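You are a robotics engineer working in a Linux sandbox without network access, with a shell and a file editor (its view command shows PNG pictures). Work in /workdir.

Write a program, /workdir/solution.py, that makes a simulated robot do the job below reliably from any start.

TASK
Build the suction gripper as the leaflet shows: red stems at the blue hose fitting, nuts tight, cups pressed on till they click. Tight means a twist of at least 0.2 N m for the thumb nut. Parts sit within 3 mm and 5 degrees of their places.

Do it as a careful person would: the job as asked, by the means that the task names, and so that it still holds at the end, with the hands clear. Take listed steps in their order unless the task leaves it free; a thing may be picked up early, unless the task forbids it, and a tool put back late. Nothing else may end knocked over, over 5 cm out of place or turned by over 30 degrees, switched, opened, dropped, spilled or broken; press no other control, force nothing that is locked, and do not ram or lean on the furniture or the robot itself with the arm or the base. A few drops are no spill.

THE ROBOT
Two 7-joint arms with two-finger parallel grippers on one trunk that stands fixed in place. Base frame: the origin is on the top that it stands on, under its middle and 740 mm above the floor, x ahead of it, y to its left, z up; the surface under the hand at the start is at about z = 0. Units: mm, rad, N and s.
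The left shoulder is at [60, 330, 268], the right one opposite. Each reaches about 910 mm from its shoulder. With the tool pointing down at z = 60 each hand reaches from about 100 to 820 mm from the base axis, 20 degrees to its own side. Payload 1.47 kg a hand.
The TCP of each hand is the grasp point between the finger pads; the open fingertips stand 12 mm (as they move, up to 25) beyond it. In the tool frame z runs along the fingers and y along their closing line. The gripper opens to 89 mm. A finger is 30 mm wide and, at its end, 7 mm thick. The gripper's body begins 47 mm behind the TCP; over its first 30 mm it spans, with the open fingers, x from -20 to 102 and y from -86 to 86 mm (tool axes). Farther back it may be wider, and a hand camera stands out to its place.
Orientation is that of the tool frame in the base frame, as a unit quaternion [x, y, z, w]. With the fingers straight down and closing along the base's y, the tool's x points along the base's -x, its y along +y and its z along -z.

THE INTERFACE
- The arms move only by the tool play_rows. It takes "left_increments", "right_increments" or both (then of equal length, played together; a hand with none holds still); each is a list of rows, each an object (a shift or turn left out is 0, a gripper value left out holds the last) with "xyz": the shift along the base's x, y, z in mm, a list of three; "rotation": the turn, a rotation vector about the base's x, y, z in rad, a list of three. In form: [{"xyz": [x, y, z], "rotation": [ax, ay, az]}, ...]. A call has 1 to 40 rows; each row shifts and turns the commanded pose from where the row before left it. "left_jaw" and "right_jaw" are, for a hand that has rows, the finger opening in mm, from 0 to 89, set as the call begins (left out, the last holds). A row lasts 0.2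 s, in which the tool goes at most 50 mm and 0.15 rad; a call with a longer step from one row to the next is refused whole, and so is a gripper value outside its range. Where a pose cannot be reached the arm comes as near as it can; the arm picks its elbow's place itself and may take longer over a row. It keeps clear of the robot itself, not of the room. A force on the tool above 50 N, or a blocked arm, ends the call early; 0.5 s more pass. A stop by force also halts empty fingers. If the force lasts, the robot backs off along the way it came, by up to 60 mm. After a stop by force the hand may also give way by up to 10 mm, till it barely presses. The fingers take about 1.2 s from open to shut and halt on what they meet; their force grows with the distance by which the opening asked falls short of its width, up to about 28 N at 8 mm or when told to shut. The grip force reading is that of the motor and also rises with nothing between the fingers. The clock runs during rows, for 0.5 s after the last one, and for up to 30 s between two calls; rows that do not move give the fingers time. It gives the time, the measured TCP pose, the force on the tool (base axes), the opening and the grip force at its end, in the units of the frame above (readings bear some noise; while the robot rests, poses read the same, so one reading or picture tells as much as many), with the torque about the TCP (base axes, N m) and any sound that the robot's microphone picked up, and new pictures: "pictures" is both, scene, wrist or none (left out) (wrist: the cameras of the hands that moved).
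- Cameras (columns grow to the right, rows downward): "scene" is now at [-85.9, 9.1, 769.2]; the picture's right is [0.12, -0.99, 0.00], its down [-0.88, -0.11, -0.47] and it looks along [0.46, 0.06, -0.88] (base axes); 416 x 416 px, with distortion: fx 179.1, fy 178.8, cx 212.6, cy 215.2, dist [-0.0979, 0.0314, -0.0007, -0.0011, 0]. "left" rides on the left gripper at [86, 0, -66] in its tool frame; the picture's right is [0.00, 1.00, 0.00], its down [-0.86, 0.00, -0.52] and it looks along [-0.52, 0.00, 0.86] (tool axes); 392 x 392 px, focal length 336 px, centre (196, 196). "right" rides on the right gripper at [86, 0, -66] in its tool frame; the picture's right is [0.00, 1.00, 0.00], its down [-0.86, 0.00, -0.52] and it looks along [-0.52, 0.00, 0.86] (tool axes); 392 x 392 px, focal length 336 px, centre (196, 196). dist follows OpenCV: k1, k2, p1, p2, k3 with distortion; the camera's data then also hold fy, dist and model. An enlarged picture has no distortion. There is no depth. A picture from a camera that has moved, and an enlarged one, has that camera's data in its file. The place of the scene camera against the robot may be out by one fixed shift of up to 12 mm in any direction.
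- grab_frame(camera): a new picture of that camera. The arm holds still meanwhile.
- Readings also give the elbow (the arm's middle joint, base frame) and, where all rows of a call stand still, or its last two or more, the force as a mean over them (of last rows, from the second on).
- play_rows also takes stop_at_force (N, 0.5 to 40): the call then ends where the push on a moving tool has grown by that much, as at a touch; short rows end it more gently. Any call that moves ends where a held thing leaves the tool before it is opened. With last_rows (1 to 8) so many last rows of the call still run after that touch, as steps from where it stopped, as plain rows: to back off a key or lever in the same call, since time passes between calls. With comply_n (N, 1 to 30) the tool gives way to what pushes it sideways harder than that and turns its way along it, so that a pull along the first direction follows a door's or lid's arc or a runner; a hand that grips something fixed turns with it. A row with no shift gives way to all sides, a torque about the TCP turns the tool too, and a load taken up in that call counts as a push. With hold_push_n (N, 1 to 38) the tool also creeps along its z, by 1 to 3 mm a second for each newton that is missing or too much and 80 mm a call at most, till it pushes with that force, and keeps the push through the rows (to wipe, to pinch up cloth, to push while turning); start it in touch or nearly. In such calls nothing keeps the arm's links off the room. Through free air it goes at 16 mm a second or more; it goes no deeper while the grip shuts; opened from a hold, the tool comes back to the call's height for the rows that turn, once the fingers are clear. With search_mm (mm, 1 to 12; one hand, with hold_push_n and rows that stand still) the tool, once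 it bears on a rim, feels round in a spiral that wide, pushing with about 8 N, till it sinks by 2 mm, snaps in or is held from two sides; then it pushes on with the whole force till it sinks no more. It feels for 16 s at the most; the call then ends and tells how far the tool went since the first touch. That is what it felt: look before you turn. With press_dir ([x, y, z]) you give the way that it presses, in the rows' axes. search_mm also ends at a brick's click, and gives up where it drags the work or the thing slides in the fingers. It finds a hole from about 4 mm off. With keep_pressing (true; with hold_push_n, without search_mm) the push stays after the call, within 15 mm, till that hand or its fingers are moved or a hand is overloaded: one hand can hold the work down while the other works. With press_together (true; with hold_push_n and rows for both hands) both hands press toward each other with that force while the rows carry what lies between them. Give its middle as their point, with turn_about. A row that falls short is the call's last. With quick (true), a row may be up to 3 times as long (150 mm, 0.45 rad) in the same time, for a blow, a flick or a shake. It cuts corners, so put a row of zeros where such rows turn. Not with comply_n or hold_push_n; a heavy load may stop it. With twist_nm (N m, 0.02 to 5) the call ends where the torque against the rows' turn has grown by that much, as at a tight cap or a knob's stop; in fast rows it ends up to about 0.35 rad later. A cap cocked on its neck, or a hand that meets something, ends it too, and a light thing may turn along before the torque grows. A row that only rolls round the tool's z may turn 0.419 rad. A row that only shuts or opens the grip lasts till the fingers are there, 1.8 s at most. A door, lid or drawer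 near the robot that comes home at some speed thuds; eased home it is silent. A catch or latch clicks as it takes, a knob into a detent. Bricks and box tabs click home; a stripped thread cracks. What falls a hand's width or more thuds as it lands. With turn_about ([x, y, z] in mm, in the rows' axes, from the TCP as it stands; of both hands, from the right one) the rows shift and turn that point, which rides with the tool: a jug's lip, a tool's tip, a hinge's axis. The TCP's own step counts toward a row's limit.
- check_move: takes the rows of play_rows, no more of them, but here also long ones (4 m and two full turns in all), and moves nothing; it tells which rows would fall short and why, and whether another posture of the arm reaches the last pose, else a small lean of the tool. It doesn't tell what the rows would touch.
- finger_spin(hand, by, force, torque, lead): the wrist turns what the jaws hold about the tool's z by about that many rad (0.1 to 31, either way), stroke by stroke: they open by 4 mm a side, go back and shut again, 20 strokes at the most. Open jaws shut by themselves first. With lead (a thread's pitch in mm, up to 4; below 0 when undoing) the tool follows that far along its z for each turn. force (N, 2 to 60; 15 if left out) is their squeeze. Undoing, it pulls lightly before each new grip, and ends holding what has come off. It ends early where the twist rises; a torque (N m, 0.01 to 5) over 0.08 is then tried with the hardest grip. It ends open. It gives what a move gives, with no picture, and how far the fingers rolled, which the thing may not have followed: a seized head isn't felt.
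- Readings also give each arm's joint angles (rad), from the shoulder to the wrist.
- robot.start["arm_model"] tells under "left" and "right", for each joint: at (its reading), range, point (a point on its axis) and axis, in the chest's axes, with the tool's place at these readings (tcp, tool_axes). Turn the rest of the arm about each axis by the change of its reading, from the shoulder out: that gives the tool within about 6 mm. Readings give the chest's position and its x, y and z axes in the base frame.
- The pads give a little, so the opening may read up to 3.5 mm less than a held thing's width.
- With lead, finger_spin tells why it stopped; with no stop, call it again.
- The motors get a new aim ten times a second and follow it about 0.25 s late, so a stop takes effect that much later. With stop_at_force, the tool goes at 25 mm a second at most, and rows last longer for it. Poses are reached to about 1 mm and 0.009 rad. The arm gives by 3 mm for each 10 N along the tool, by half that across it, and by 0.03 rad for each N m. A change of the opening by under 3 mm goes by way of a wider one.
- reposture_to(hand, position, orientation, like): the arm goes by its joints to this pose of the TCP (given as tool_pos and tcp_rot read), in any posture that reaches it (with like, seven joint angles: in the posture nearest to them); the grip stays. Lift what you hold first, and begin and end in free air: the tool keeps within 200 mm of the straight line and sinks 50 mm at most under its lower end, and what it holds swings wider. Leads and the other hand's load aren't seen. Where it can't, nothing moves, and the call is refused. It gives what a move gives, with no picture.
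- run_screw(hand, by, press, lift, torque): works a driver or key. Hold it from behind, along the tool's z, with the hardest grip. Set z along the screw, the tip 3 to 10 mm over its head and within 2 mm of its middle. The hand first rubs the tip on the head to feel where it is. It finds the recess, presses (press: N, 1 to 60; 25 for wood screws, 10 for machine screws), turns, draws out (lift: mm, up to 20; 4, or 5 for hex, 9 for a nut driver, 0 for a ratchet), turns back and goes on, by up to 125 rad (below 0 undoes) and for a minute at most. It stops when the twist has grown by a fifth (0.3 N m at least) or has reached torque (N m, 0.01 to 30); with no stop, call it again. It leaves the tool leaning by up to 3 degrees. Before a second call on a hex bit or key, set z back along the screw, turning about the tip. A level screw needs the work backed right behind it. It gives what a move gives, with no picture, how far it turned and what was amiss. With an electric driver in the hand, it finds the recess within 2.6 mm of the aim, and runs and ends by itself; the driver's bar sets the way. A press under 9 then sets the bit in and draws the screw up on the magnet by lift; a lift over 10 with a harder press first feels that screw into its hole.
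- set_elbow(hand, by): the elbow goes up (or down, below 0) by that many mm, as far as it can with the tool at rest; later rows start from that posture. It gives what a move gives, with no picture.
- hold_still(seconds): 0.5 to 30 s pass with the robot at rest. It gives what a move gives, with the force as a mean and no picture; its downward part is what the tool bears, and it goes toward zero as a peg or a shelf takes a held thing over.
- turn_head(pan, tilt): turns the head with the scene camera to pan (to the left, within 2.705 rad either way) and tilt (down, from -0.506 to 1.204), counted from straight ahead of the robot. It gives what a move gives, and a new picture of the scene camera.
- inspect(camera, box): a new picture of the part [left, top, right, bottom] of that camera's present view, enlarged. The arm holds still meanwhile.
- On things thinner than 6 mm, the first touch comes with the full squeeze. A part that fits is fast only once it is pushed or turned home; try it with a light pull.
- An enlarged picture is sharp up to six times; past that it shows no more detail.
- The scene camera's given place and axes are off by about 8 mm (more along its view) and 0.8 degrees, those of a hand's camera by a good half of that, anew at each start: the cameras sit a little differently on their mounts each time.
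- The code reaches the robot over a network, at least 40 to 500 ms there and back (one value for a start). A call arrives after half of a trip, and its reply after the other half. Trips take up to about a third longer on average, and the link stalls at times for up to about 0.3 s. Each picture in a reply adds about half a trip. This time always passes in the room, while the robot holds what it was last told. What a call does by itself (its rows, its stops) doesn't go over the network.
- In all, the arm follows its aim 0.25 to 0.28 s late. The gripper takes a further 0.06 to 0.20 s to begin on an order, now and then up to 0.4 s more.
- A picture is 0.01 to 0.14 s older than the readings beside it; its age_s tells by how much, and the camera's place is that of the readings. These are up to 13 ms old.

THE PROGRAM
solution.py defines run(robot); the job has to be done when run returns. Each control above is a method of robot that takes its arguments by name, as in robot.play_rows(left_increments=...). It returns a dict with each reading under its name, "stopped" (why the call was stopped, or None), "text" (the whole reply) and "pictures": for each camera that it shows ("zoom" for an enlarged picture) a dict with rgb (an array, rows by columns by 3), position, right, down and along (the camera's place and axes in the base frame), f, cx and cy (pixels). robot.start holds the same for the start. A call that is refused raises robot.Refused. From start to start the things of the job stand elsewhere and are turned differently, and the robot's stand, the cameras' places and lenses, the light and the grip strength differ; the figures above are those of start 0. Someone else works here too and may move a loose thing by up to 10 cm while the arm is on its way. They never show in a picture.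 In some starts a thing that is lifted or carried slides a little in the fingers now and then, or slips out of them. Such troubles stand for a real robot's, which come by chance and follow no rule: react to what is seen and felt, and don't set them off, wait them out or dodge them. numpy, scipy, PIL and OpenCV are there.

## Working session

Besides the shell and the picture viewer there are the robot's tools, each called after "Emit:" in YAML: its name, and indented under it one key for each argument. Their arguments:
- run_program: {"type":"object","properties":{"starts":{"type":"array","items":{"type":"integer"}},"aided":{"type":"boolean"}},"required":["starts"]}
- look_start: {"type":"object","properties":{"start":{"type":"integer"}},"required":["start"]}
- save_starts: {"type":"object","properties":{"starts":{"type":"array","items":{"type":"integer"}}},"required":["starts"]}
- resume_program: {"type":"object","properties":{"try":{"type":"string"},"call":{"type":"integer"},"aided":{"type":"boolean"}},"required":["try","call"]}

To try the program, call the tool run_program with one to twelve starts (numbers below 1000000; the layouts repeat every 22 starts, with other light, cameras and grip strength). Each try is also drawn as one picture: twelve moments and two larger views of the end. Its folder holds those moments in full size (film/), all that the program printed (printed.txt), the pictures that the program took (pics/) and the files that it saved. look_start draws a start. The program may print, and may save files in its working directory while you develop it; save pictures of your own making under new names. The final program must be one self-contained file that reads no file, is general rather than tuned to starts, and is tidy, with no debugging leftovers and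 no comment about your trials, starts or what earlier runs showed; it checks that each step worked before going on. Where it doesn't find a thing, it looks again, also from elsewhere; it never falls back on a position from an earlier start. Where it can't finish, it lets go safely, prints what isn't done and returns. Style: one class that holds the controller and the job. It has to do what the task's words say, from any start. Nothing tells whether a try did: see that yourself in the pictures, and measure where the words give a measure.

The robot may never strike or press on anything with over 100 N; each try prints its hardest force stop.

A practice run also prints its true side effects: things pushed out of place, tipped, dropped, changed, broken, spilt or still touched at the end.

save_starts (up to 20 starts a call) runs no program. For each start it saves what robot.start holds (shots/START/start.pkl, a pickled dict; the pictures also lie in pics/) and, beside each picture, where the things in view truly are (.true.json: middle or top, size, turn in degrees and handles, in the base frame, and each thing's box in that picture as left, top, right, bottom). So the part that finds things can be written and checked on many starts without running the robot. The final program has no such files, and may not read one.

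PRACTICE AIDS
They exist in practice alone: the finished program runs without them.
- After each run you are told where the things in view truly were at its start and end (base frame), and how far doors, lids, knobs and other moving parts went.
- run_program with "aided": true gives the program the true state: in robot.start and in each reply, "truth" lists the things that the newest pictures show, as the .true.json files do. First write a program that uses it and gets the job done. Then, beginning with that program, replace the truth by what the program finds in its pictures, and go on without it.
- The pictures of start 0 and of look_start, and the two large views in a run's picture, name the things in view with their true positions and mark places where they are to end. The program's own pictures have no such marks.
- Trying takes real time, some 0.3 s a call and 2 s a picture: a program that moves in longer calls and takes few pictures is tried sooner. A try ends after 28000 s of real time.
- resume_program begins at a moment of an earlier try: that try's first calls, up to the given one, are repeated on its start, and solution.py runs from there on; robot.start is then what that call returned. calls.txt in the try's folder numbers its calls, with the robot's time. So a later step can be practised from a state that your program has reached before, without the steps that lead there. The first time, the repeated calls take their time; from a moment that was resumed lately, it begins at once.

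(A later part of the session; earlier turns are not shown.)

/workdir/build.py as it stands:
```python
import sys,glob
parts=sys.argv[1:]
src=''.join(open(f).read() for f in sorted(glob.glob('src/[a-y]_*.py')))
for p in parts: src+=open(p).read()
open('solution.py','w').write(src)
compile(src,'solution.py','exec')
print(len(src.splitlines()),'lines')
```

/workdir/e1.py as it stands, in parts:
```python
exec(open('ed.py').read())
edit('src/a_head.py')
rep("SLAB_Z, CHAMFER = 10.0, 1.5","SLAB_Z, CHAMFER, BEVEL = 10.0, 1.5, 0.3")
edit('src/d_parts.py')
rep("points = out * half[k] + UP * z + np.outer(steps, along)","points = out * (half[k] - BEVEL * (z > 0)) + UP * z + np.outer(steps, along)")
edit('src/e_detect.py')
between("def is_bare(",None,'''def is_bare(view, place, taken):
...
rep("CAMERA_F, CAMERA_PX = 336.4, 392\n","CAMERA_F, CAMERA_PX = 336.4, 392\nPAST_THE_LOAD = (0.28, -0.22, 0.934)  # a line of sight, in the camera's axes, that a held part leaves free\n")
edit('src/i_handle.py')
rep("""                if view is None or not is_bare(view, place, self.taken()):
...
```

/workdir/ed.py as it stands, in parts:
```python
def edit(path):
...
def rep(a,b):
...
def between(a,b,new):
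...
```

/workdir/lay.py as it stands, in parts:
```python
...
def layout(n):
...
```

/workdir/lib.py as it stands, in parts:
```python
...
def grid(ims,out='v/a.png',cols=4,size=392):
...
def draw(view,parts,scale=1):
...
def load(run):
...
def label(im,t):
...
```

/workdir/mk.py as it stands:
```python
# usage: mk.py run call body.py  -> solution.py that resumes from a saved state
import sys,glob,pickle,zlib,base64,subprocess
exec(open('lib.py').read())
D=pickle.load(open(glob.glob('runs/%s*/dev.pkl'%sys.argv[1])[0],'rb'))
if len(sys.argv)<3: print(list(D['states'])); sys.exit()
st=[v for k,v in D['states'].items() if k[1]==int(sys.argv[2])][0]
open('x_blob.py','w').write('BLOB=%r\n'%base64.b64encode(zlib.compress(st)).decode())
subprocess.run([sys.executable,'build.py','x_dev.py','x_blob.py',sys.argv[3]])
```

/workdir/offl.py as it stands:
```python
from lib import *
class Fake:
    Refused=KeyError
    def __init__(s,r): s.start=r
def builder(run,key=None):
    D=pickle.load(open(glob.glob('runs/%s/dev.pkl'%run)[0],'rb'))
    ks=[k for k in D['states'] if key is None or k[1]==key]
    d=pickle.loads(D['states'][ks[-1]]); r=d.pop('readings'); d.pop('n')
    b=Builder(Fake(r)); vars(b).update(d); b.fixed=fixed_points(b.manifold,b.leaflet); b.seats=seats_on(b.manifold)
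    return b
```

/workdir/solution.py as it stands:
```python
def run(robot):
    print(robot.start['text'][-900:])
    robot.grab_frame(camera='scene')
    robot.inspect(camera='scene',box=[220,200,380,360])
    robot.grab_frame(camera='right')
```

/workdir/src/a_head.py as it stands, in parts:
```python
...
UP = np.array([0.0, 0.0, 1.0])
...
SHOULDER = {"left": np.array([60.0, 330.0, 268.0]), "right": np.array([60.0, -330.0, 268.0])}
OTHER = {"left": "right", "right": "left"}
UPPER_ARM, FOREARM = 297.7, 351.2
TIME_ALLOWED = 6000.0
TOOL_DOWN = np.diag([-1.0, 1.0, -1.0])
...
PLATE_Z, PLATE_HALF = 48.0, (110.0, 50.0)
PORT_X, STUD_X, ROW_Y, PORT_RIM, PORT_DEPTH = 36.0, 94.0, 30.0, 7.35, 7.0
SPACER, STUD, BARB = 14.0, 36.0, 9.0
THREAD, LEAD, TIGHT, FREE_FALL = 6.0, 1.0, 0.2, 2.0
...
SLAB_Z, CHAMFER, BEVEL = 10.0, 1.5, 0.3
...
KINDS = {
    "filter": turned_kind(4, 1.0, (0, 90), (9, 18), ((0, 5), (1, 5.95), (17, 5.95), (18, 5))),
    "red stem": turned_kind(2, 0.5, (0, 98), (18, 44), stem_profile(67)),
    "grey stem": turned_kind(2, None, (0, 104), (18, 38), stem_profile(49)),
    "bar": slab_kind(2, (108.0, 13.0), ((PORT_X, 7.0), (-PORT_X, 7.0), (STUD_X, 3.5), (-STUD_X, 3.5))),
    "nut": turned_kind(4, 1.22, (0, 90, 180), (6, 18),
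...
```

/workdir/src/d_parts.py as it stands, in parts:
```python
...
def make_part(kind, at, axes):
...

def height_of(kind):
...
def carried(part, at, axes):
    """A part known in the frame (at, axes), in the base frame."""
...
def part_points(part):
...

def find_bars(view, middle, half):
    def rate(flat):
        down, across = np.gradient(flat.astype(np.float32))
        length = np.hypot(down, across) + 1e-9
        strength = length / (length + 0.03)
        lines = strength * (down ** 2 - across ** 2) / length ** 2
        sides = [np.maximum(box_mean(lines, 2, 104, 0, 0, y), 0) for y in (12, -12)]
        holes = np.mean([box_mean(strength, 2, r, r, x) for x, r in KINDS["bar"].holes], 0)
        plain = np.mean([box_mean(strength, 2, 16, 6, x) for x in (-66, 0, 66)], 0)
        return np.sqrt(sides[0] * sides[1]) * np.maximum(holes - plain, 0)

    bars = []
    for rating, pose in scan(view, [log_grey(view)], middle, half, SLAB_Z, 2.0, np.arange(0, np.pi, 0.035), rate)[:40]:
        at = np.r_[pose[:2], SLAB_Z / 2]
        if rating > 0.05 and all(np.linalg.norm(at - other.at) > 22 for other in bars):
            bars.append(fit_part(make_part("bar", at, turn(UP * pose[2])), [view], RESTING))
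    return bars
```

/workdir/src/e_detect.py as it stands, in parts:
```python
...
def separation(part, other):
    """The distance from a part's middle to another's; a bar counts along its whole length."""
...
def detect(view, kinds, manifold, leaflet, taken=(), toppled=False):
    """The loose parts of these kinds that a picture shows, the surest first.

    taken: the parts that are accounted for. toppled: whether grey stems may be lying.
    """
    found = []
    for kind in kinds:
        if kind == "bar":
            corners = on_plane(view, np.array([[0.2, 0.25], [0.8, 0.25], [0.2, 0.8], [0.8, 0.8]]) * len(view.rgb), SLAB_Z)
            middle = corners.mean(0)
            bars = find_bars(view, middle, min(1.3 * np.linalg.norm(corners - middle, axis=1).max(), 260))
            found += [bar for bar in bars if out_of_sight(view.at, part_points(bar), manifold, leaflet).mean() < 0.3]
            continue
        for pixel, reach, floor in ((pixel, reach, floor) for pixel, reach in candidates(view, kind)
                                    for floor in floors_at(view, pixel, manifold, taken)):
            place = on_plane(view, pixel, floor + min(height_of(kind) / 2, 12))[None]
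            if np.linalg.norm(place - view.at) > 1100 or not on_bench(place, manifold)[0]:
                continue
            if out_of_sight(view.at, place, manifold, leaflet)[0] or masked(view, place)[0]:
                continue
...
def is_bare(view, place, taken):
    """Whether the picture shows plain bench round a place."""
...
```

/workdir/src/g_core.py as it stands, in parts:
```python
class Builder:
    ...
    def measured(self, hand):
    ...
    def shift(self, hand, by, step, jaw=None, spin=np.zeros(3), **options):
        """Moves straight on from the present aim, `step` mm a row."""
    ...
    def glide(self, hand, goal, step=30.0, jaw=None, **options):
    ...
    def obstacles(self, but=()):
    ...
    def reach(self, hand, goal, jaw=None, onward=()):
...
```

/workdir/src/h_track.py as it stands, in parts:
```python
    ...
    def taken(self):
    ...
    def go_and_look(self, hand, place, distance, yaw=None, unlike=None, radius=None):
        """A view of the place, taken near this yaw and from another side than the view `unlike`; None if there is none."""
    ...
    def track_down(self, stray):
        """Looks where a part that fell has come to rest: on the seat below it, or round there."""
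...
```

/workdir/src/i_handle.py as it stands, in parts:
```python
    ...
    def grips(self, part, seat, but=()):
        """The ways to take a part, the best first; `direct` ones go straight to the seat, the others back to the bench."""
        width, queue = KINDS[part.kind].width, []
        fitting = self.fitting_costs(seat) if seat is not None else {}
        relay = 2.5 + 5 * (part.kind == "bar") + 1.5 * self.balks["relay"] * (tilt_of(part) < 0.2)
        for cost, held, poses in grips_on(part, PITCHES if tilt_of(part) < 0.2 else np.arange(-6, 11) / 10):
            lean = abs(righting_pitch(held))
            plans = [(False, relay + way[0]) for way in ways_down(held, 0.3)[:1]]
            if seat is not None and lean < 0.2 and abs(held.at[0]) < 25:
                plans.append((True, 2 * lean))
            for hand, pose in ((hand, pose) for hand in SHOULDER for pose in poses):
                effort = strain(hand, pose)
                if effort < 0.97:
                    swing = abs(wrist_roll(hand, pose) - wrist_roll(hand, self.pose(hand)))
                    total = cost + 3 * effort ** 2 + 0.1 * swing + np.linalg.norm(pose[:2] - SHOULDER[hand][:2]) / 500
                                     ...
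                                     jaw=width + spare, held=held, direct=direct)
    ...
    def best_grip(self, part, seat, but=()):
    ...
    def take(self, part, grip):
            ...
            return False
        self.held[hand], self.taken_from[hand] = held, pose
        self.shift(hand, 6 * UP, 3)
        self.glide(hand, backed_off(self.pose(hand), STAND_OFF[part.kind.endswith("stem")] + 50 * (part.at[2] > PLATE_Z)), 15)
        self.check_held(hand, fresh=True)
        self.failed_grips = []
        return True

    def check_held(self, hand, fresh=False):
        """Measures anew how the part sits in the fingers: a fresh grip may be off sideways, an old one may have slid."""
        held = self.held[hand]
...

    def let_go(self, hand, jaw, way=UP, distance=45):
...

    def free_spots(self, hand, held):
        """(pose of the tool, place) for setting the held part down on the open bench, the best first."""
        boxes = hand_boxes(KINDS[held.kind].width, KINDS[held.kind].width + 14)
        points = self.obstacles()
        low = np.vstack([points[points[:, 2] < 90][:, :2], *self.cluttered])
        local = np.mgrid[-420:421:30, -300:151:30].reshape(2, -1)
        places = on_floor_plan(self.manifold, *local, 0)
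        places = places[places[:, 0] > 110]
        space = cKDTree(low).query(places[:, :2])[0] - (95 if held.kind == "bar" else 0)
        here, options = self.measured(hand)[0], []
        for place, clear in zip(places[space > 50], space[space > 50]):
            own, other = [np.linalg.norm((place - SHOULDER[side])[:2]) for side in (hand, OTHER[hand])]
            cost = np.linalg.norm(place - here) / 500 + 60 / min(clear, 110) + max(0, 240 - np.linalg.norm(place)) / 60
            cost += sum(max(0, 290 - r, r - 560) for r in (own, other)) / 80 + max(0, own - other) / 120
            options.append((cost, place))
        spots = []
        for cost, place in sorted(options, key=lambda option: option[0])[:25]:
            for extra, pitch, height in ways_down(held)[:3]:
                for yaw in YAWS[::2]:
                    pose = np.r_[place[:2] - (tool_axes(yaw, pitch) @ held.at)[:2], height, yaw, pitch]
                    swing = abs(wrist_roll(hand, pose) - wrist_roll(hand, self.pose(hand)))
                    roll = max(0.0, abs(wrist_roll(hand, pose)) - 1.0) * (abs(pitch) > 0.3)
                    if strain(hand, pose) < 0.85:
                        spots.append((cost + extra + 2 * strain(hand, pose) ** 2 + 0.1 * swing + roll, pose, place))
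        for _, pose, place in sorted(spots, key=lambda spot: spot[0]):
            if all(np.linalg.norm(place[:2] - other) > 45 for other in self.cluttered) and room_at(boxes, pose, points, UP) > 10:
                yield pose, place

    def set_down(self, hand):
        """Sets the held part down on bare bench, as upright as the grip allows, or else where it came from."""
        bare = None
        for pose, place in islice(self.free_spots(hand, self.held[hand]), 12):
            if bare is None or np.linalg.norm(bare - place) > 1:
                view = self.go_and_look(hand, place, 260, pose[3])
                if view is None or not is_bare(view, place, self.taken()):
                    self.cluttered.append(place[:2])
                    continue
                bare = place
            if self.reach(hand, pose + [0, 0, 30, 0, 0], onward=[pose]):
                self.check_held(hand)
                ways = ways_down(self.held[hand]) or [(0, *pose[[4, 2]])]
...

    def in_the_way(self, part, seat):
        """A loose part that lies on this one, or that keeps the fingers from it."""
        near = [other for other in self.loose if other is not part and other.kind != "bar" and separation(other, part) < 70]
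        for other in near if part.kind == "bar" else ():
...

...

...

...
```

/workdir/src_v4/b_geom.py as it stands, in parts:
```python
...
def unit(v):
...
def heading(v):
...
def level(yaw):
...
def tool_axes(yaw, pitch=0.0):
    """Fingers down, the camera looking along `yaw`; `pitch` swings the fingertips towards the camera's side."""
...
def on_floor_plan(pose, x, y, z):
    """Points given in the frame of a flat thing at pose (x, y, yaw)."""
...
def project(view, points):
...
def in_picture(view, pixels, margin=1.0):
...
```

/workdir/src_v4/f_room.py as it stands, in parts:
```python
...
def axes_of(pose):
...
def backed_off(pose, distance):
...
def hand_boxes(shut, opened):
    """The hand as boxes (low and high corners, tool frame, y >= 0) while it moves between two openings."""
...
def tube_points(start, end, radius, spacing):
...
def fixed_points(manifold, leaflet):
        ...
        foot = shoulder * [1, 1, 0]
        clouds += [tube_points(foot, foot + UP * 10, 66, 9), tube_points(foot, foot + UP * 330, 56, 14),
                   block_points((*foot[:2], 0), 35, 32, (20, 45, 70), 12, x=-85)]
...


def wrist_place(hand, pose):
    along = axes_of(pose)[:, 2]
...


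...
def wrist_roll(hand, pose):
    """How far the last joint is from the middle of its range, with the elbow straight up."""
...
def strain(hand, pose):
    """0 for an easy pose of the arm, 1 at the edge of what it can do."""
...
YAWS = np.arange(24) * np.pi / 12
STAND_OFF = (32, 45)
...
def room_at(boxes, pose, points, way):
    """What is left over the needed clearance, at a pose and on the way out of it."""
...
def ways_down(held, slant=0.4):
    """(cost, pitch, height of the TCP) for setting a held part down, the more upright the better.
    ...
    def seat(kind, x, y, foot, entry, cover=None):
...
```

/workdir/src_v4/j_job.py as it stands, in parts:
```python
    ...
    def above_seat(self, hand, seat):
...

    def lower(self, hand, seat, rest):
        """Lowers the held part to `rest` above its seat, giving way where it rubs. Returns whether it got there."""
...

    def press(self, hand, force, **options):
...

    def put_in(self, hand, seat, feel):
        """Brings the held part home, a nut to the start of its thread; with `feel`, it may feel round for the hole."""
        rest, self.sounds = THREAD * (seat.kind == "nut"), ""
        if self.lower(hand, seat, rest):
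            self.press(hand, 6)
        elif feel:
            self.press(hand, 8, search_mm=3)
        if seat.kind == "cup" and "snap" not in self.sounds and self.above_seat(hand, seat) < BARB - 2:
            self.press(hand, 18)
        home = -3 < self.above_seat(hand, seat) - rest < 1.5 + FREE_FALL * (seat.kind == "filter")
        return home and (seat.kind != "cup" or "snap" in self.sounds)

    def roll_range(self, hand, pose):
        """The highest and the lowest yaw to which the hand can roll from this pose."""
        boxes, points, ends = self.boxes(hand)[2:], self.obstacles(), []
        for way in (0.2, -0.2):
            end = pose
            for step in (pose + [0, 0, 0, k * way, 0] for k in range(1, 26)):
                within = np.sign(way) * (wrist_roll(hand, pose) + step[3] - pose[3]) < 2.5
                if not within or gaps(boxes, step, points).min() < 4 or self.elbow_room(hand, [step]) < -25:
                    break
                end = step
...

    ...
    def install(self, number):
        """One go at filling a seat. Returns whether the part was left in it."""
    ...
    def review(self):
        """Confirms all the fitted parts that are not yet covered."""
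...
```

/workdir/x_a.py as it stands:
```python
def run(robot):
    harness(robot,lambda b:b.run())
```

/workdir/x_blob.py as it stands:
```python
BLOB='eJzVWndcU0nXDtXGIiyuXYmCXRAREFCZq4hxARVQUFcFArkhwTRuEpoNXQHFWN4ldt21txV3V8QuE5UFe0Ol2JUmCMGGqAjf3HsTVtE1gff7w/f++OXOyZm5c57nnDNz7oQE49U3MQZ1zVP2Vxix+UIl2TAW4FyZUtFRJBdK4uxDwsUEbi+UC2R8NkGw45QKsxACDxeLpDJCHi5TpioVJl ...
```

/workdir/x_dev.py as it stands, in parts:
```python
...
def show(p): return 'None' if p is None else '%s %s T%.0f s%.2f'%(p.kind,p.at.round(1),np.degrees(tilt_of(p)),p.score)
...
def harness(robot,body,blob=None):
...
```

View /workdir/v/a.png

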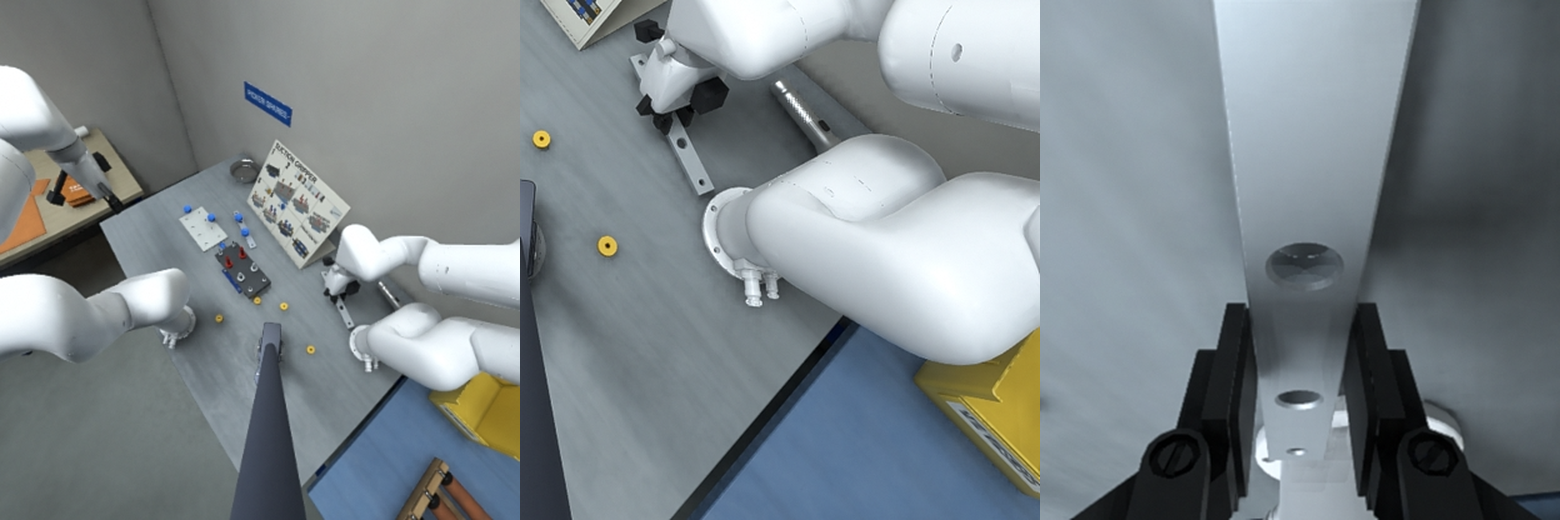

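```bash
cd /workdir && cat > x_t.py <<'E'
def run(robot):
    def body(b):
        hand='right'; seat=b.seats[8]
        def err():
            p=carried(b.held[hand],*b.measured(hand))
            return np.r_[p.at-seat.at, 100*np.arctan(np.tan(heading(p.axes[:,0])-heading(seat.axes[:,0]))),100*p.axes[:2,2]]
        print('start',err())
        for gain in (1,1,1,1,1,1,0.5,0.5,0.5,0.5,0.5,0.5):
            e=err(); b.shift(hand,-gain*np.r_[e[:2],0],1.5); print(gain,err())
        for k in range(4):
            b.shift(hand,np.zeros(3),1); print('still',err())
        for k in range(8):
            b.shift(hand,UP*(3 if k<4 else -3),1.5); print('z',err())
        for k in range(8):
            b.shift(hand,UP*(3 if k<4 else -3),1.5,stop_at_force=8); print('zf',err())
        for k in range(6):
            b.shift(hand,np.array([0.3,0,0]),1.5); print('x',err())
        for k in range(6):
            b.shift(hand,np.array([-0.3,0,0]),1.5); print('-x',err())
    harness(robot,body,BLOB)
E
python mk.py 023_start14 491 x_t.py
```

```text
2050 lines
```

Emit:
resume_program:
  try: "023_start14"
  call: 491
  aided: true

```text
start 14: the program ran to its end; ended at 694 s after 44 calls; force stops 0; side effects: clamp bar is still touched; picture: runs/025_start14/film.png
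truly, at the start (base frame, mm): dust filter middle [336.0, 625.0, 9.0], turned -90.0 degrees; long stem middle [339.0, -129.0, 34.0], turned 16.0 degrees; dust filter middle [407.0, 208.0, 9.0], turned 85.0 degrees; long stem middle [297.0, 9.0, 34.0], turned -173.0 degrees; short stem middle [339.0, -42.0, 25.0], turned -119.0 degrees; short stem middle [276.0, -195.0, 25.0], turned 15.0 degrees; clamp bar middle [404.0, 387.0, 5.0], turned -79.0 degrees; clamp bar middle [430.0, -116.0, 5.0], turned 106.0 degrees; thumb nut middle [75.0, 79.0, 9.0], turned 60.0 degrees; suction cup middle [322.0, 559.0, 23.0], turned -90.0 degrees; thumb nut middle [136.0, -59.0, 9.0], turned -124.0 degrees; suction cup middle [399.0, 523.0, 13.0], turned 157.0 degrees; thumb nut middle [204.0, -22.0, 9.0], turned -106.0 degrees; suction cup middle [361.0, 348.0, 14.0], turned 110.0 degrees; thumb nut middle [80.0, -108.0, 9.0], turned 45.0 degrees; suction cup middle [442.0, 334.0, 13.0], turned 148.0 degrees
truly, at the end (base frame, mm): dust filter middle [332.0, 226.0, 50.0], turned -166.0 degrees; long stem middle [331.0, 227.0, 82.0], turned 46.0 degrees; long stem middle [272.0, 227.0, 82.0], turned -159.0 degrees; short stem middle [272.0, 155.0, 73.0], turned -104.0 degrees; short stem middle [332.0, 153.0, 73.0], turned 44.0 degrees; clamp bar middle [404.0, 387.0, 5.0], turned -79.0 degrees; clamp bar middle [272.0, 191.0, 123.0], turned -89.0 degrees; thumb nut middle [75.0, 79.0, 9.0], turned 60.0 degrees; suction cup middle [322.0, 559.0, 23.0], turned -90.0 degrees; thumb nut middle [136.0, -59.0, 9.0], turned -124.0 degrees; suction cup middle [399.0, 523.0, 13.0], turned 157.0 degrees; thumb nut middle [204.0, -22.0, 9.0], turned -106.0 degrees; suction cup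 middle [361.0, 348.0, 14.0], turned 110.0 degrees; thumb nut middle [80.0, -108.0, 9.0], turned 45.0 degrees; suction cup middle [452.0, 70.0, 13.0], turned 74.0 degrees; parts board middle [292.0, 475.0, 9.0], turned -90.0 degrees
start [-0.11  0.56 55.09  0.7  -0.11 -0.09]
1 [-0.01  0.46 54.69  0.7  -0.11 -0.09]
1 [-0.01  0.46 54.69  0.7  -0.11 -0.09]
1 [ 0.19 -0.24 55.39  0.7  -0.11 -0.09]
1 [ 0.29 -0.14 55.29  0.7  -0.11 -0.09]
1 [ 0.29 -0.14 55.29  0.7  -0.11 -0.09]
1 [ 0.29 -0.14 55.29  0.7  -0.11 -0.09]
0.5 [ 0.29 -0.14 55.29  0.7  -0.11 -0.09]
0.5 [ 0.29 -0.14 55.29  0.7  -0.11 -0.09]
0.5 [-0.11  0.86 55.89  0.7  -0.11 -0.09]
0.5 [ 0.19 -0.54 54.99  0.7  -0.11 -0.09]
0.5 [ 0.29 -0.44 55.19  0.7  -0.11 -0.09]
0.5 [ 0.09  0.56 55.89  0.7  -0.11 -0.09]
still [-0.01  0.46 55.59  0.7  -0.11 -0.09]
still [-0.01  0.46 55.69  0.7  -0.11 -0.09]
still [-0.01  0.46 55.69  0.7  -0.11 -0.09]
still [-0.01  0.46 55.69  0.7  -0.11 -0.09]
z [ 0.09  0.56 58.29  0.7  -0.11 -0.09]
z [ 0.19  0.86 60.89  0.7  -0.11 -0.09]
z [-0.21  0.56 63.69  0.7  -0.11 -0.09]
z [-0.04  0.53 67.39  0.7   0.03  0.06]
z [-0.01  0.36 64.99  0.7  -0.11 -0.09]
z [-0.11  0.56 62.29  0.7  -0.11 -0.09]
z [-0.21  0.36 57.49  0.7  -0.11 -0.09]
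z [-0.31  1.36 55.59  0.7  -0.11 -0.09]
zf [-0.61  0.96 58.49  0.7  -0.11 -0.09]
zf [-0.01 -0.04 60.49  0.7  -0.11 -0.09]
zf [-0.11  0.36 63.29  0.7  -0.11 -0.09]
zf [-0.11  0.46 66.99  0.7  -0.11 -0.09]
zf [ 0.09  0.86 63.69  0.7  -0.11 -0.09]
zf [ 0.19  0.86 61.09  0.7  -0.11 -0.09]
zf [ 0.29  0.66 57.89  0.7  -0.11 -0.09]
zf [ 0.29  0.86 54.69  0.7  -0.11 -0.09]
x [ 0.39  0.86 54.99  0.7  -0.11 -0.09]
x [ 0.39  0.86 54.89  0.7  -0.11 -0.09]
x [ 0.39  0.86 54.89  0.7  -0.11 -0.09]
x [ 1.69  0.06 55.49  0.98 -0.11 -0.09]
x [ 1.69  0.06 54.99  0.7  -0.11 -0.09]
x [ 1.69  0.06 54.99  0.7  -0.11 -0.09]
-x [ 1.69  0.06 54.99  0.7  -0.11 -0.09]
-x [ 1.59 -0.04 55.49  0.7  -0.11 -0.09]
-x [ 1.69  0.06 55.59  0.7  -0.11 -0.09]
-x [ 0.39 -0.44 54.99  0.7  -0.11 -0.09]
-x [ 0.29  0.66 55.79  0.7  -0.11 -0.09]
-x [ 0.19  0.56 55.59  0.7  -0.11 -0.09]
fitted 8 real 30
```

```bash
cd /workdir && cat > e3.py <<'E'
exec(open('ed.py').read())
edit('src/a_head.py')
rep("UPPER_ARM, FOREARM = 297.7, 351.2\n","UPPER_ARM, FOREARM, ARM_BASE = 297.7, 351.2, 72.0\n")
edit('src/f_room.py')
rep("tube_points(foot, foot + UP * 10, 66, 9), tube_points(foot, foot + UP * 330, 56, 14),","tube_points(foot, foot + UP * 110, ARM_BASE, 10), tube_points(foot, foot + UP * 330, 56, 14),")
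rep('''def wrist_place(hand, pose):''','''def clear_of_bases(part):
    """The level shift that takes a part well clear of the arms' bases."""
    out = np.vstack([(part_points(part) - shoulder) * [1, 1, 0] for shoulder in SHOULDER.values()])
    nearest = min(out, key=np.linalg.norm)
    return unit(nearest) * max(0.0, ARM_BASE + 20 - np.linalg.norm(nearest))


def wrist_place(hand, pose):''')
edit('src/i_handle.py')
rep("""            if seat is not None and lean < 0.2 and abs(held.at[0]) < 25:
                plans.append((True, 2 * lean))
""","""            if seat is not None and lean < (0.5 if part.kind == "bar" else 0.2) and abs(held.at[0]) < 25:
                plans.append((True, 6 * lean))
""")
rep("""        self.held[hand], self.taken_from[hand] = held, pose
        self.shift(hand, 6 * UP, 3)
        self.glide(hand, backed_off(self.pose(hand), STAND_OFF[part.kind.endswith("stem")] + 50 * (part.at[2] > PLATE_Z)), 15)
        self.check_held(hand, fresh=True)
        self.failed_grips = []
        return True
""","""        self.held[hand], self.failed_grips, away = held, [], clear_of_bases(again)
        self.check_held(hand, fresh=True)
        if away.any():
            self.shift(hand, away + 2 * UP, 4, stop_at_force=5)
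        self.taken_from[hand] = np.r_[self.pose(hand)[:2], pose[2:]]
        self.shift(hand, 6 * UP, 3)
        self.glide(hand, backed_off(self.pose(hand), STAND_OFF[part.kind.endswith("stem")] + 50 * (part.at[2] > PLATE_Z)), 15)
        return True
""")
rep('''"""Measures anew how the part sits in the fingers: a fresh grip may be off sideways, an old one may have slid."""''',
    '''"""Measures anew how the part sits in the fingers: before the lift it may be off sideways, later it may have slid."""''')
between("    def free_spots(","    def in_the_way(",'''    def free_spots(self, hand, held):
        """(pose of the tool, place) for setting the held part down on the open bench, the best first."""
        boxes = hand_boxes(KINDS[held.kind].width, KINDS[held.kind].width + 14)
        points = self.obstacles()
        low = cKDTree(np.vstack([points[points[:, 2] < 90][:, :2], *self.cluttered]))
        places = on_floor_plan(self.manifold, *np.mgrid[-420:421:30, -300:151:30].reshape(2, -1), 0)
        places = places[places[:, 0] > 110]
        space = low.query(places[:, :2])[0]
        here, options = self.measured(hand)[0], []
        for place, clear in zip(places[space > 50], space[space > 50]):
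            own, other = [np.linalg.norm((place - SHOULDER[side])[:2]) for side in (hand, OTHER[hand])]
            cost = np.linalg.norm(place - here) / 500 + 60 / min(clear, 110) + max(0, 240 - np.linalg.norm(place)) / 60
            cost += sum(max(0, 290 - r, r - 560) for r in (own, other)) / 80 + max(0, own - other) / 120
            options.append((cost, place))
        spots, ways, roll_now = [], ways_down(held)[:3], wrist_roll(hand, self.pose(hand))
        for (cost, place), (extra, pitch, height), yaw in product(sorted(options, key=lambda option: option[0])[:50], ways, YAWS[::2]):
            pose = np.r_[place[:2] - (tool_axes(yaw, pitch) @ held.at)[:2], height, yaw, pitch]
            effort, roll = strain(hand, pose), wrist_roll(hand, pose)
            awkward = 2 * effort ** 2 + 0.1 * abs(roll - roll_now) + max(0.0, abs(roll) - 1.0) * (abs(pitch) > 0.3)
            if effort < 0.85:
                spots.append((cost + extra + awkward, pose, place))
        for _, pose, place in sorted(spots, key=lambda spot: spot[0]):
            footprint = part_points(carried(held, pose[:3], axes_of(pose)))[:, :2]
            if all(np.linalg.norm(place[:2] - other) > 45 for other in self.cluttered) and low.query(footprint)[0].min() > 22:
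                if room_at(boxes, pose, points, UP) > 10:
                    yield pose, place

    def set_down(self, hand):
        """Sets the held part down on bare bench, as upright as the grip allows, or else where it came from."""
        bare = None
        for pose, place in islice(self.free_spots(hand, self.held[hand]), 12):
            if bare is None or np.linalg.norm(bare - place) > 1:
                view = self.go_and_look(hand, place, 260, pose[3])
                if view is None or not is_bare(view, place, self.taken()):
                    self.cluttered.append(place[:2])
                    continue
                bare = place
            if self.reach(hand, pose + [0, 0, 30, 0, 0], onward=[pose]):
                self.check_held(hand)
                ways = ways_down(self.held[hand]) or [(0, *pose[[4, 2]])]
                _, pitch, height = min(ways, key=lambda way: way[0] + 12 * abs(way[1] - pose[4]))
                if self.put_down(hand, np.r_[pose[:2], height, pose[3], pitch]):
                    return
                self.cluttered.append(place[:2])
        pose, self.cluttered = self.taken_from[hand], []
        if not (self.reach(hand, backed_off(pose, 45) + [0, 0, 7, 0, 0]) and self.put_down(hand, pose)):
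            raise RuntimeError("there is no place to set a part down")

    def put_down(self, hand, pose):
        """Lowers the held part and lets go of it, unless it meets something high up. Returns whether it let go."""
        above = self.pose(hand)
        self.glide(hand, pose + [0, 0, 7, 0, 0], 10, stop_at_force=4)
        self.shift(hand, UP * (pose[2] - 0.7 - self.measured(hand)[0][2]), 1.2, stop_at_force=2)
        if self.measured(hand)[0][2] > pose[2] + 12:
            self.glide(hand, above, 10)
            return False
        part = carried(self.held[hand], *self.measured(hand))
        part.error = 8.0
        self.let_go(hand, KINDS[part.kind].width + 14, unit(UP - axes_of(pose)[:, 2]), 60)
        self.loose.append(part)
        return True

''')
edit('src/j_job.py')
rep('''    def lower(self, hand, seat, rest):''','''    def centre(self, hand, seat):
        """Nudges the held part until its foot is over the seat, a bar also in line with it."""
        for _ in range(5):
            part = carried(self.held[hand], *self.measured(hand))
            foot = part.at - part.axes[:, 2] / part.axes[2, 2] * height_of(part.kind) / 2
            by = (seat.at - foot) * [1, 1, 0]
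            skew = np.arctan(np.tan(heading(seat.axes[:, 0]) - heading(part.axes[:, 0]))) * (seat.kind == "bar")
            if np.linalg.norm(by) + 0.6 * STUD_X * abs(skew) < 0.55:
                return
            self.shift(hand, 0.7 * by, 1.5, spin=0.7 * skew * UP)

    def lower(self, hand, seat, rest):''')
between("    def put_in(","    def roll_range(",'''    def put_in(self, hand, seat, feel):
        """Brings the held part home, a nut to the start of its thread; with `feel`, it may feel round for the hole."""
        rest, self.sounds = THREAD * (seat.kind == "nut"), ""

        def is_home():
            return -3 < self.above_seat(hand, seat) - rest < 1.5 + FREE_FALL * (seat.kind == "filter")

        self.centre(hand, seat)
        if seat.kind == "bar" and self.lower(hand, seat, STUD - SPACER + 4):
            self.centre(hand, seat)
        if self.lower(hand, seat, rest):
            self.press(hand, 6)
        elif feel:
            self.press(hand, 8, search_mm=3)
        if seat.kind == "cup" and "snap" not in self.sounds and self.above_seat(hand, seat) < BARB - 2:
            self.press(hand, 18)
        if not is_home():
            self.check_held(hand)
        return is_home() and (seat.kind != "cup" or "snap" in self.sounds)

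''')
edit('src/d_parts.py')
rep("def find_bars(view, middle, half):\n",'def find_bars(view, middle, half, floor):\n    """The bars that lie flat at the height `floor`, within `half` of `middle`."""\n')
rep("middle, half, SLAB_Z, 2.0,","middle, half, floor + SLAB_Z, 2.0,")
rep("at = np.r_[pose[:2], SLAB_Z / 2]\n        if rating","at = np.r_[pose[:2], floor + SLAB_Z / 2]\n        if rating")
edit('src/e_detect.py')
rep("""            bars = find_bars(view, middle, min(1.3 * np.linalg.norm(corners - middle, axis=1).max(), 260))
""","""            bars = find_bars(view, middle, min(1.3 * np.linalg.norm(corners - middle, axis=1).max(), 260), 0.0)
            if toppled and in_picture(view, project(view, np.r_[manifold[:2], PLATE_Z])):
                bars += find_bars(view, manifold, 70, PLATE_Z)
""")
rep("toppled: whether grey stems may be lying.","toppled: whether grey stems may be lying, and bars be on the manifold.")
E
python e3.py && cat > t_l.py <<'E'
from lay import *
from offl import builder
for n in [3,13,15,17,18,19,0,1,2,4,10,11]:
    b=layout(n); b.loose=[p for p in b.loose if p.kind in('bar','nut','cup')]
    for k in range(8): b.fitted[k]=b.seats[k]
    for bar in [p for p in b.loose if p.kind=='bar']:
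      for k in (8,9):
        t=time.time(); but=[p for p in b.loose if p is not bar and p.kind!='bar' and separation(p,bar)<70]
        g=b.best_grip(bar,b.seats[k],but)
        s=''
        if g and not g.direct:
            b.held[g.hand]=g.held; s=[(p.round(2),q.round()) for p,q in islice(b.free_spots(g.hand,g.held),1)]; b.held[g.hand]=None
        print(n,k,bar.at,g and (g.hand,g.direct,g.pose[3:],g.held.at[0].round(),round(g.cost,1)),s,round(time.time()-t,1),flush=True)
E
python t_l.py
```

```text
3 8 [488. 163.   5.] ('left', True, array([-2.6,  0. ]), np.float64(0.0), np.float64(1.4))  1.0
3 9 [488. 163.   5.] ('left', True, array([-2.6,  0. ]), np.float64(0.0), np.float64(1.1))  1.0
3 8 [ 191. -216.    5.] ('right', True, array([ 3.65, -0.25]), np.float64(5.0), np.float64(4.8))  1.0
3 9 [ 191. -216.    5.] ('left', True, array([ 3.65, -0.25]), np.float64(5.0), np.float64(4.7))  1.0
13 8 [493. 398.   5.] ('left', True, array([1.52, 0.  ]), np.float64(0.0), np.float64(1.0))  1.0
13 9 [493. 398.   5.] ('left', True, array([1.52, 0.  ]), np.float64(0.0), np.float64(1.0))  1.0
13 8 [428. -50.   5.] ('right', True, array([-1.61,  0.  ]), np.float64(0.0), np.float64(1.1))  1.1
13 9 [428. -50.   5.] ('right', True, array([-1.61,  0.  ]), np.float64(0.0), np.float64(1.1))  1.1
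15 8 [337. 491.   5.] ('left', True, array([-1.54,  0.  ]), np.float64(0.0), np.float64(1.2))  1.0
15 9 [337. 491.   5.] ('left', True, array([-1.54,  0.  ]), np.float64(0.0), np.float64(0.8))  1.0
15 8 [428. -93.   5.] ('right', True, array([-1.69,  0.  ]), np.float64(0.0), np.float64(1.0))  0.9
15 9 [428. -93.   5.] ('right', True, array([-1.69,  0.  ]), np.float64(0.0), np.float64(1.1))  0.9
17 8 [386. 315.   5.] ('left', True, array([1.2, 0. ]), np.float64(0.0), np.float64(0.7))  0.9
17 9 [386. 315.   5.] ('left', True, array([1.2, 0. ]), np.float64(0.0), np.float64(0.7))  0.9
17 8 [ 412. -241.    5.] ('right', True, array([4.63, 0.  ]), np.float64(0.0), np.float64(0.9))  1.0
17 9 [ 412. -241.    5.] ('right', True, array([4.63, 0.  ]), np.float64(0.0), np.float64(0.9))  0.9
18 8 [481. 566.   5.] ('left', True, array([-1.12,  0.  ]), np.float64(0.0), np.float64(1.4))  1.0
18 9 [481. 566.   5.] ('left', True, array([-1.12,  0.  ]), np.float64(0.0), np.float64(1.1))  0.9
18 8 [405. -40.   5.] ('right', True, array([4.85, 0.  ]), np.float64(0.0), np.float64(1.0))  1.0
18 9 [405. -40.   5.] ('right', True, array([4.85, 0.  ]), np.float64(0.0), np.float64(1.1))  0.9
19 8 [482. 190.   5.] ('left', True, array([1.61, 0.  ]), np.float64(0.0), np.float64(1.0))  1.0
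19 9 [482. 190.   5.] ('left', True, array([1.61, 0.  ]), np.float64(0.0), np.float64(1.0))  0.9
19 8 [ 499. -511.    5.] ('right', True, array([4.22, 0.  ]), np.float64(0.0), np.float64(1.1))  1.0
19 9 [ 499. -511.    5.] ('right', True, array([4.22, 0.  ]), np.float64(0.0), np.float64(1.1))  1.0
0 8 [435. 354.   5.] ('left', True, array([-1.75,  0.  ]), np.float64(0.0), np.float64(1.0))  1.1
0 9 [435. 354.   5.] ('left', True, array([-1.75,  0.  ]), np.float64(0.0), np.float64(0.9))  1.1
0 8 [ 407. -180.    5.] ('right', True, array([-1.57,  0.  ]), np.float64(0.0), np.float64(0.9))  1.0
0 9 [ 407. -180.    5.] ('right', True, array([-1.57,  0.  ]), np.float64(0.0), np.float64(0.9))  1.0
1 8 [407. 114.   5.] ('left', True, array([1.43, 0.  ]), np.float64(0.0), np.float64(0.9))  0.9
1 9 [407. 114.   5.] ('left', True, array([1.43, 0.  ]), np.float64(0.0), np.float64(1.0))  0.9
1 8 [ 439. -496.    5.] ('right', True, array([1.64, 0.  ]), np.float64(0.0), np.float64(1.3))  0.9
1 9 [ 439. -496.    5.] ('right', True, array([1.64, 0.  ]), np.float64(0.0), np.float64(0.9))  0.9
2 8 [394. 288.   5.] ('left', True, array([-1.73,  0.  ]), np.float64(0.0), np.float64(0.9))  1.0
2 9 [394. 288.   5.] ('left', True, array([-1.73,  0.  ]), np.float64(0.0), np.float64(0.8))  1.0
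2 8 [ 151. -166.    5.] ('right', True, array([-1.26, -0.25]), np.float64(5.0), np.float64(4.8))  0.9
2 9 [ 151. -166.    5.] ('right', True, array([-1.26, -0.25]), np.float64(5.0), np.float64(4.8))  0.9
4 8 [444. 151.   5.] ('left', True, array([1.71, 0.  ]), np.float64(0.0), np.float64(1.0))  0.9
4 9 [444. 151.   5.] ('left', True, array([1.71, 0.  ]), np.float64(0.0), np.float64(1.0))  0.9
4 8 [ 447. -320.    5.] ('right', True, array([-1.9,  0. ]), np.float64(0.0), np.float64(1.0))  0.9
4 9 [ 447. -320.    5.] ('right', True, array([-1.9,  0. ]), np.float64(0.0), np.float64(1.0))  1.1
10 8 [439. 245.   5.] ('left', True, array([1.55, 0.  ]), np.float64(0.0), np.float64(0.9))  1.1
10 9 [439. 245.   5.] ('left', True, array([1.55, 0.  ]), np.float64(0.0), np.float64(0.9))  1.1
10 8 [442. -73.   5.] ('right', True, array([4.76, 0.  ]), np.float64(0.0), np.float64(1.1))  1.1
10 9 [442. -73.   5.] ('right', True, array([4.76, 0.  ]), np.float64(0.0), np.float64(1.1))  1.1
11 8 [412. -60.   5.] ('left', True, array([1.29, 0.  ]), np.float64(0.0), np.float64(1.2))  1.4
11 9 [412. -60.   5.] ('right', True, array([-1.85,  0.  ]), np.float64(0.0), np.float64(1.2))  1.4
11 8 [ 429. -299.    5.] ('right', True, array([1.33, 0.  ]), np.float64(0.0), np.float64(0.9))  1.0
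11 9 [ 429. -299.    5.] ('right', True, array([1.33, 0.  ]), np.float64(0.0), np.float64(0.8))  0.9
```

```bash
cd /workdir && cat > t_p.py <<'E'
from offl import *
b=builder('023_start15',536); D,V=load('023_start15')
ims=[]
for v in V:
    if 503<=v.n<=530:
        t=time.time(); f=detect(v,['bar'],b.manifold,b.leaflet,list(b.fitted.values()),True)
        print(v.n,v.why,[show(p) for p in f],round(time.time()-t,1)); ims.append(label(draw(v,f),str(v.n)))
grid(ims[:12])
E
python t_p.py; python build.py x_dev.py x_a.py
```

```text
506 review ['bar [304.8 195.3  53. ] tilt 0.0 az 93 sc 0.65'] 2.2
507 confirm ['bar [305.1 195.2  53. ] tilt 0.0 az 93 sc 0.84', 'bar [332.9 196.9  53. ] tilt 0.0 az 95 sc 0.45'] 0.9
508 confirm ['bar [305.  195.1  53. ] tilt 0.0 az 93 sc 0.83', 'bar [336.7 129.1  53. ] tilt 0.0 az 90 sc 0.52'] 0.9
509 confirm ['bar [304.7 195.2  53. ] tilt 0.0 az 93 sc 0.64'] 2.4
512 track_down ['bar [304.9 195.1  53. ] tilt 0.0 az 93 sc 0.65'] 2.4
516 track_down ['bar [305.5 194.9  53. ] tilt 0.0 az 93 sc 0.65', 'bar [331.3 189.7  53. ] tilt 0.0 az 93 sc 0.44'] 2.6
522 search ['bar [305.2 195.1  53. ] tilt 0.0 az 93 sc 0.67', 'bar [332.4 186.5  53. ] tilt 0.0 az 89 sc 0.55'] 2.2
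523 search ['bar [305.3 195.2  53. ] tilt 0.0 az 93 sc 0.68', 'bar [332.4 186.5  53. ] tilt 0.0 az 89 sc 0.54'] 2.2
524 search [] 1.8
525 search ['bar [ 38.2 372.9   5. ] tilt 0.0 az 71 sc 0.35'] 1.8
526 search ['bar [ 662.6 -207.3    5. ] tilt 0.0 az 78 sc 0.43'] 1.8
527 search [] 1.6
530 search [] 1.6
2068 lines
```

View /workdir/v/a.png

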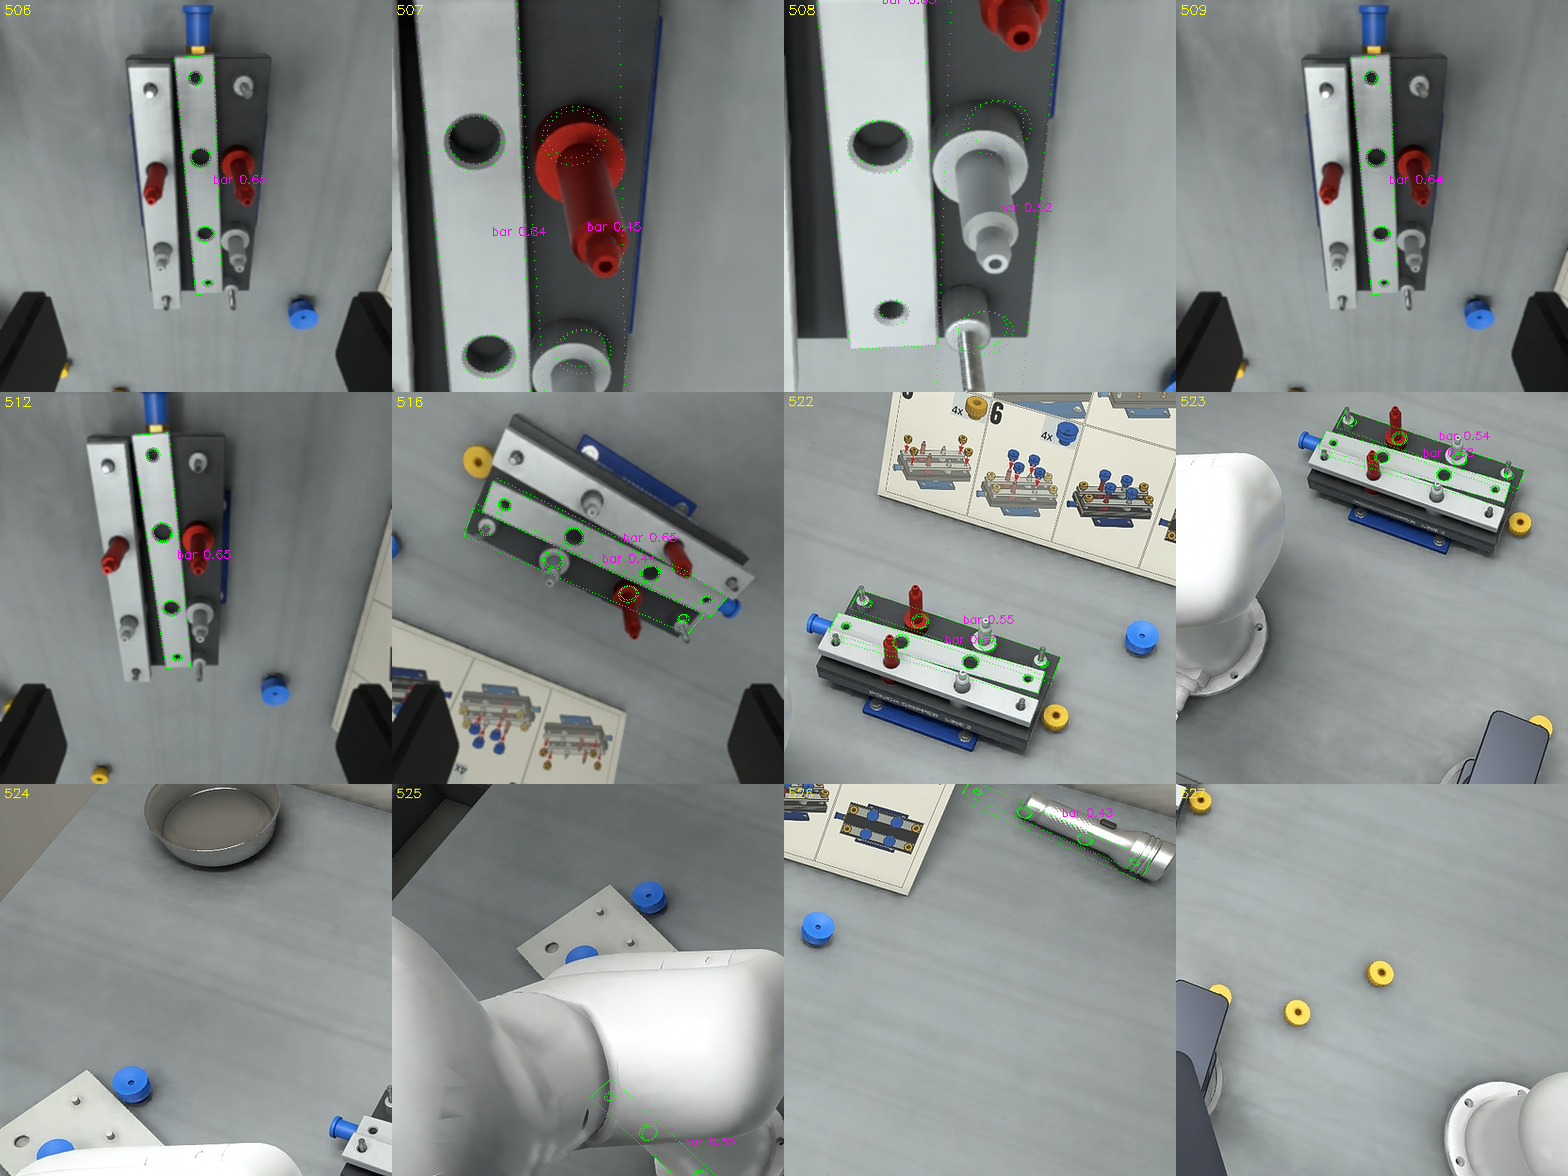

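```bash
cd /workdir && cat > e4.py <<'E'
exec(open('ed.py').read())
edit('src/e_detect.py')
rep("""                bars += find_bars(view, manifold, 70, PLATE_Z)
""","""                bars += [bar for bar in find_bars(view, manifold, 70, PLATE_Z)
                         if abs((bar.at[:2] - manifold[:2]) @ level(manifold[2] + np.pi / 2)[:2]) < ROW_Y / 2]
""")
edit('src/i_handle.py')
rep('''        """A loose part that lies on this one, or that keeps the fingers from it."""
''','''        """A part that lies on this one, or that keeps the fingers from it; a fitted bar has to come off for that."""
        if part.kind == "bar" and part.at[2] > PLATE_Z and self.best_grip(part, seat) is None:
            for number in [number for number, other in self.fitted.items() if other.kind == "bar"]:
                bar = self.fitted.pop(number)
                self.loose.append(make_part("bar", bar.at, bar.axes))
                return self.loose[-1]
''')
E
python e4.py; cat > x_t.py <<'E'
def run(robot):
    def body(b):
        b.strays=[]; b.track_down(make_part('bar',[332.6,189.9,131.8],np.eye(3)))
        for n in (9,8):
            if not b.install(n): break
        b.review()
    harness(robot,body,BLOB)
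E
python mk.py 023_start15 509 x_t.py
```

```text
2080 lines
```

Emit:
resume_program:
  try: "023_start15"
  call: 509
  aided: true

```text
start 15: the program ran to its end; ended at 1495 s after 258 calls; force stops 0; side effects: none; picture: runs/026_start15/film.png
truly, at the start (base frame, mm): long stem middle [364.0, -77.0, 34.0], turned -105.0 degrees; dust filter middle [430.0, 338.0, 9.0], turned -35.0 degrees; long stem middle [444.0, 93.0, 34.0], turned -95.0 degrees; dust filter middle [494.0, 490.0, 9.0], turned 155.0 degrees; short stem middle [254.0, -81.0, 25.0], turned 34.0 degrees; dust filter middle [402.0, 442.0, 9.0], turned 67.0 degrees; short stem middle [333.0, -148.0, 25.0], turned 156.0 degrees; clamp bar middle [337.0, 491.0, 5.0], turned -88.0 degrees; clamp bar middle [428.0, -93.0, 5.0], turned -97.0 degrees; thumb nut middle [304.0, 65.0, 9.0], turned 178.0 degrees; thumb nut middle [109.0, -103.0, 9.0], turned -113.0 degrees; thumb nut middle [181.0, -174.0, 9.0], turned -64.0 degrees; suction cup middle [343.0, 400.0, 23.0], turned -30.0 degrees; leaflet middle [607.0, 139.0, 133.0], turned -90.0 degrees; steel parts dish middle [637.0, 640.0, 21.0], turned -90.0 degrees
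truly, at the end (base frame, mm): long stem middle [332.0, 226.0, 82.0], turned -78.0 degrees; long stem middle [272.0, 226.0, 82.0], turned -83.0 degrees; short stem middle [272.0, 154.0, 73.0], turned 49.0 degrees; short stem middle [333.0, 155.0, 73.0], turned -175.0 degrees; clamp bar middle [272.0, 191.0, 67.0], turned -90.0 degrees; clamp bar middle [242.0, 9.0, 5.0], turned 0.0 degrees; thumb nut middle [304.0, 65.0, 9.0], turned 178.0 degrees; suction cup middle [283.0, 539.0, 13.0], turned 176.0 degrees; thumb nut middle [109.0, -103.0, 9.0], turned -113.0 degrees; thumb nut middle [181.0, -174.0, 9.0], turned -64.0 degrees; suction cup middle [423.0, 10.0, 13.0], turned -90.0 degrees; leaflet middle [607.0, 139.0, 133.0], turned -90.0 degrees; torch middle [667.0, -250.0, 22.0], turned -104.0 degrees; parts board middle [189.0, 518.0, 9.0], turned -113.0 degrees
fitted 9 real 810
```

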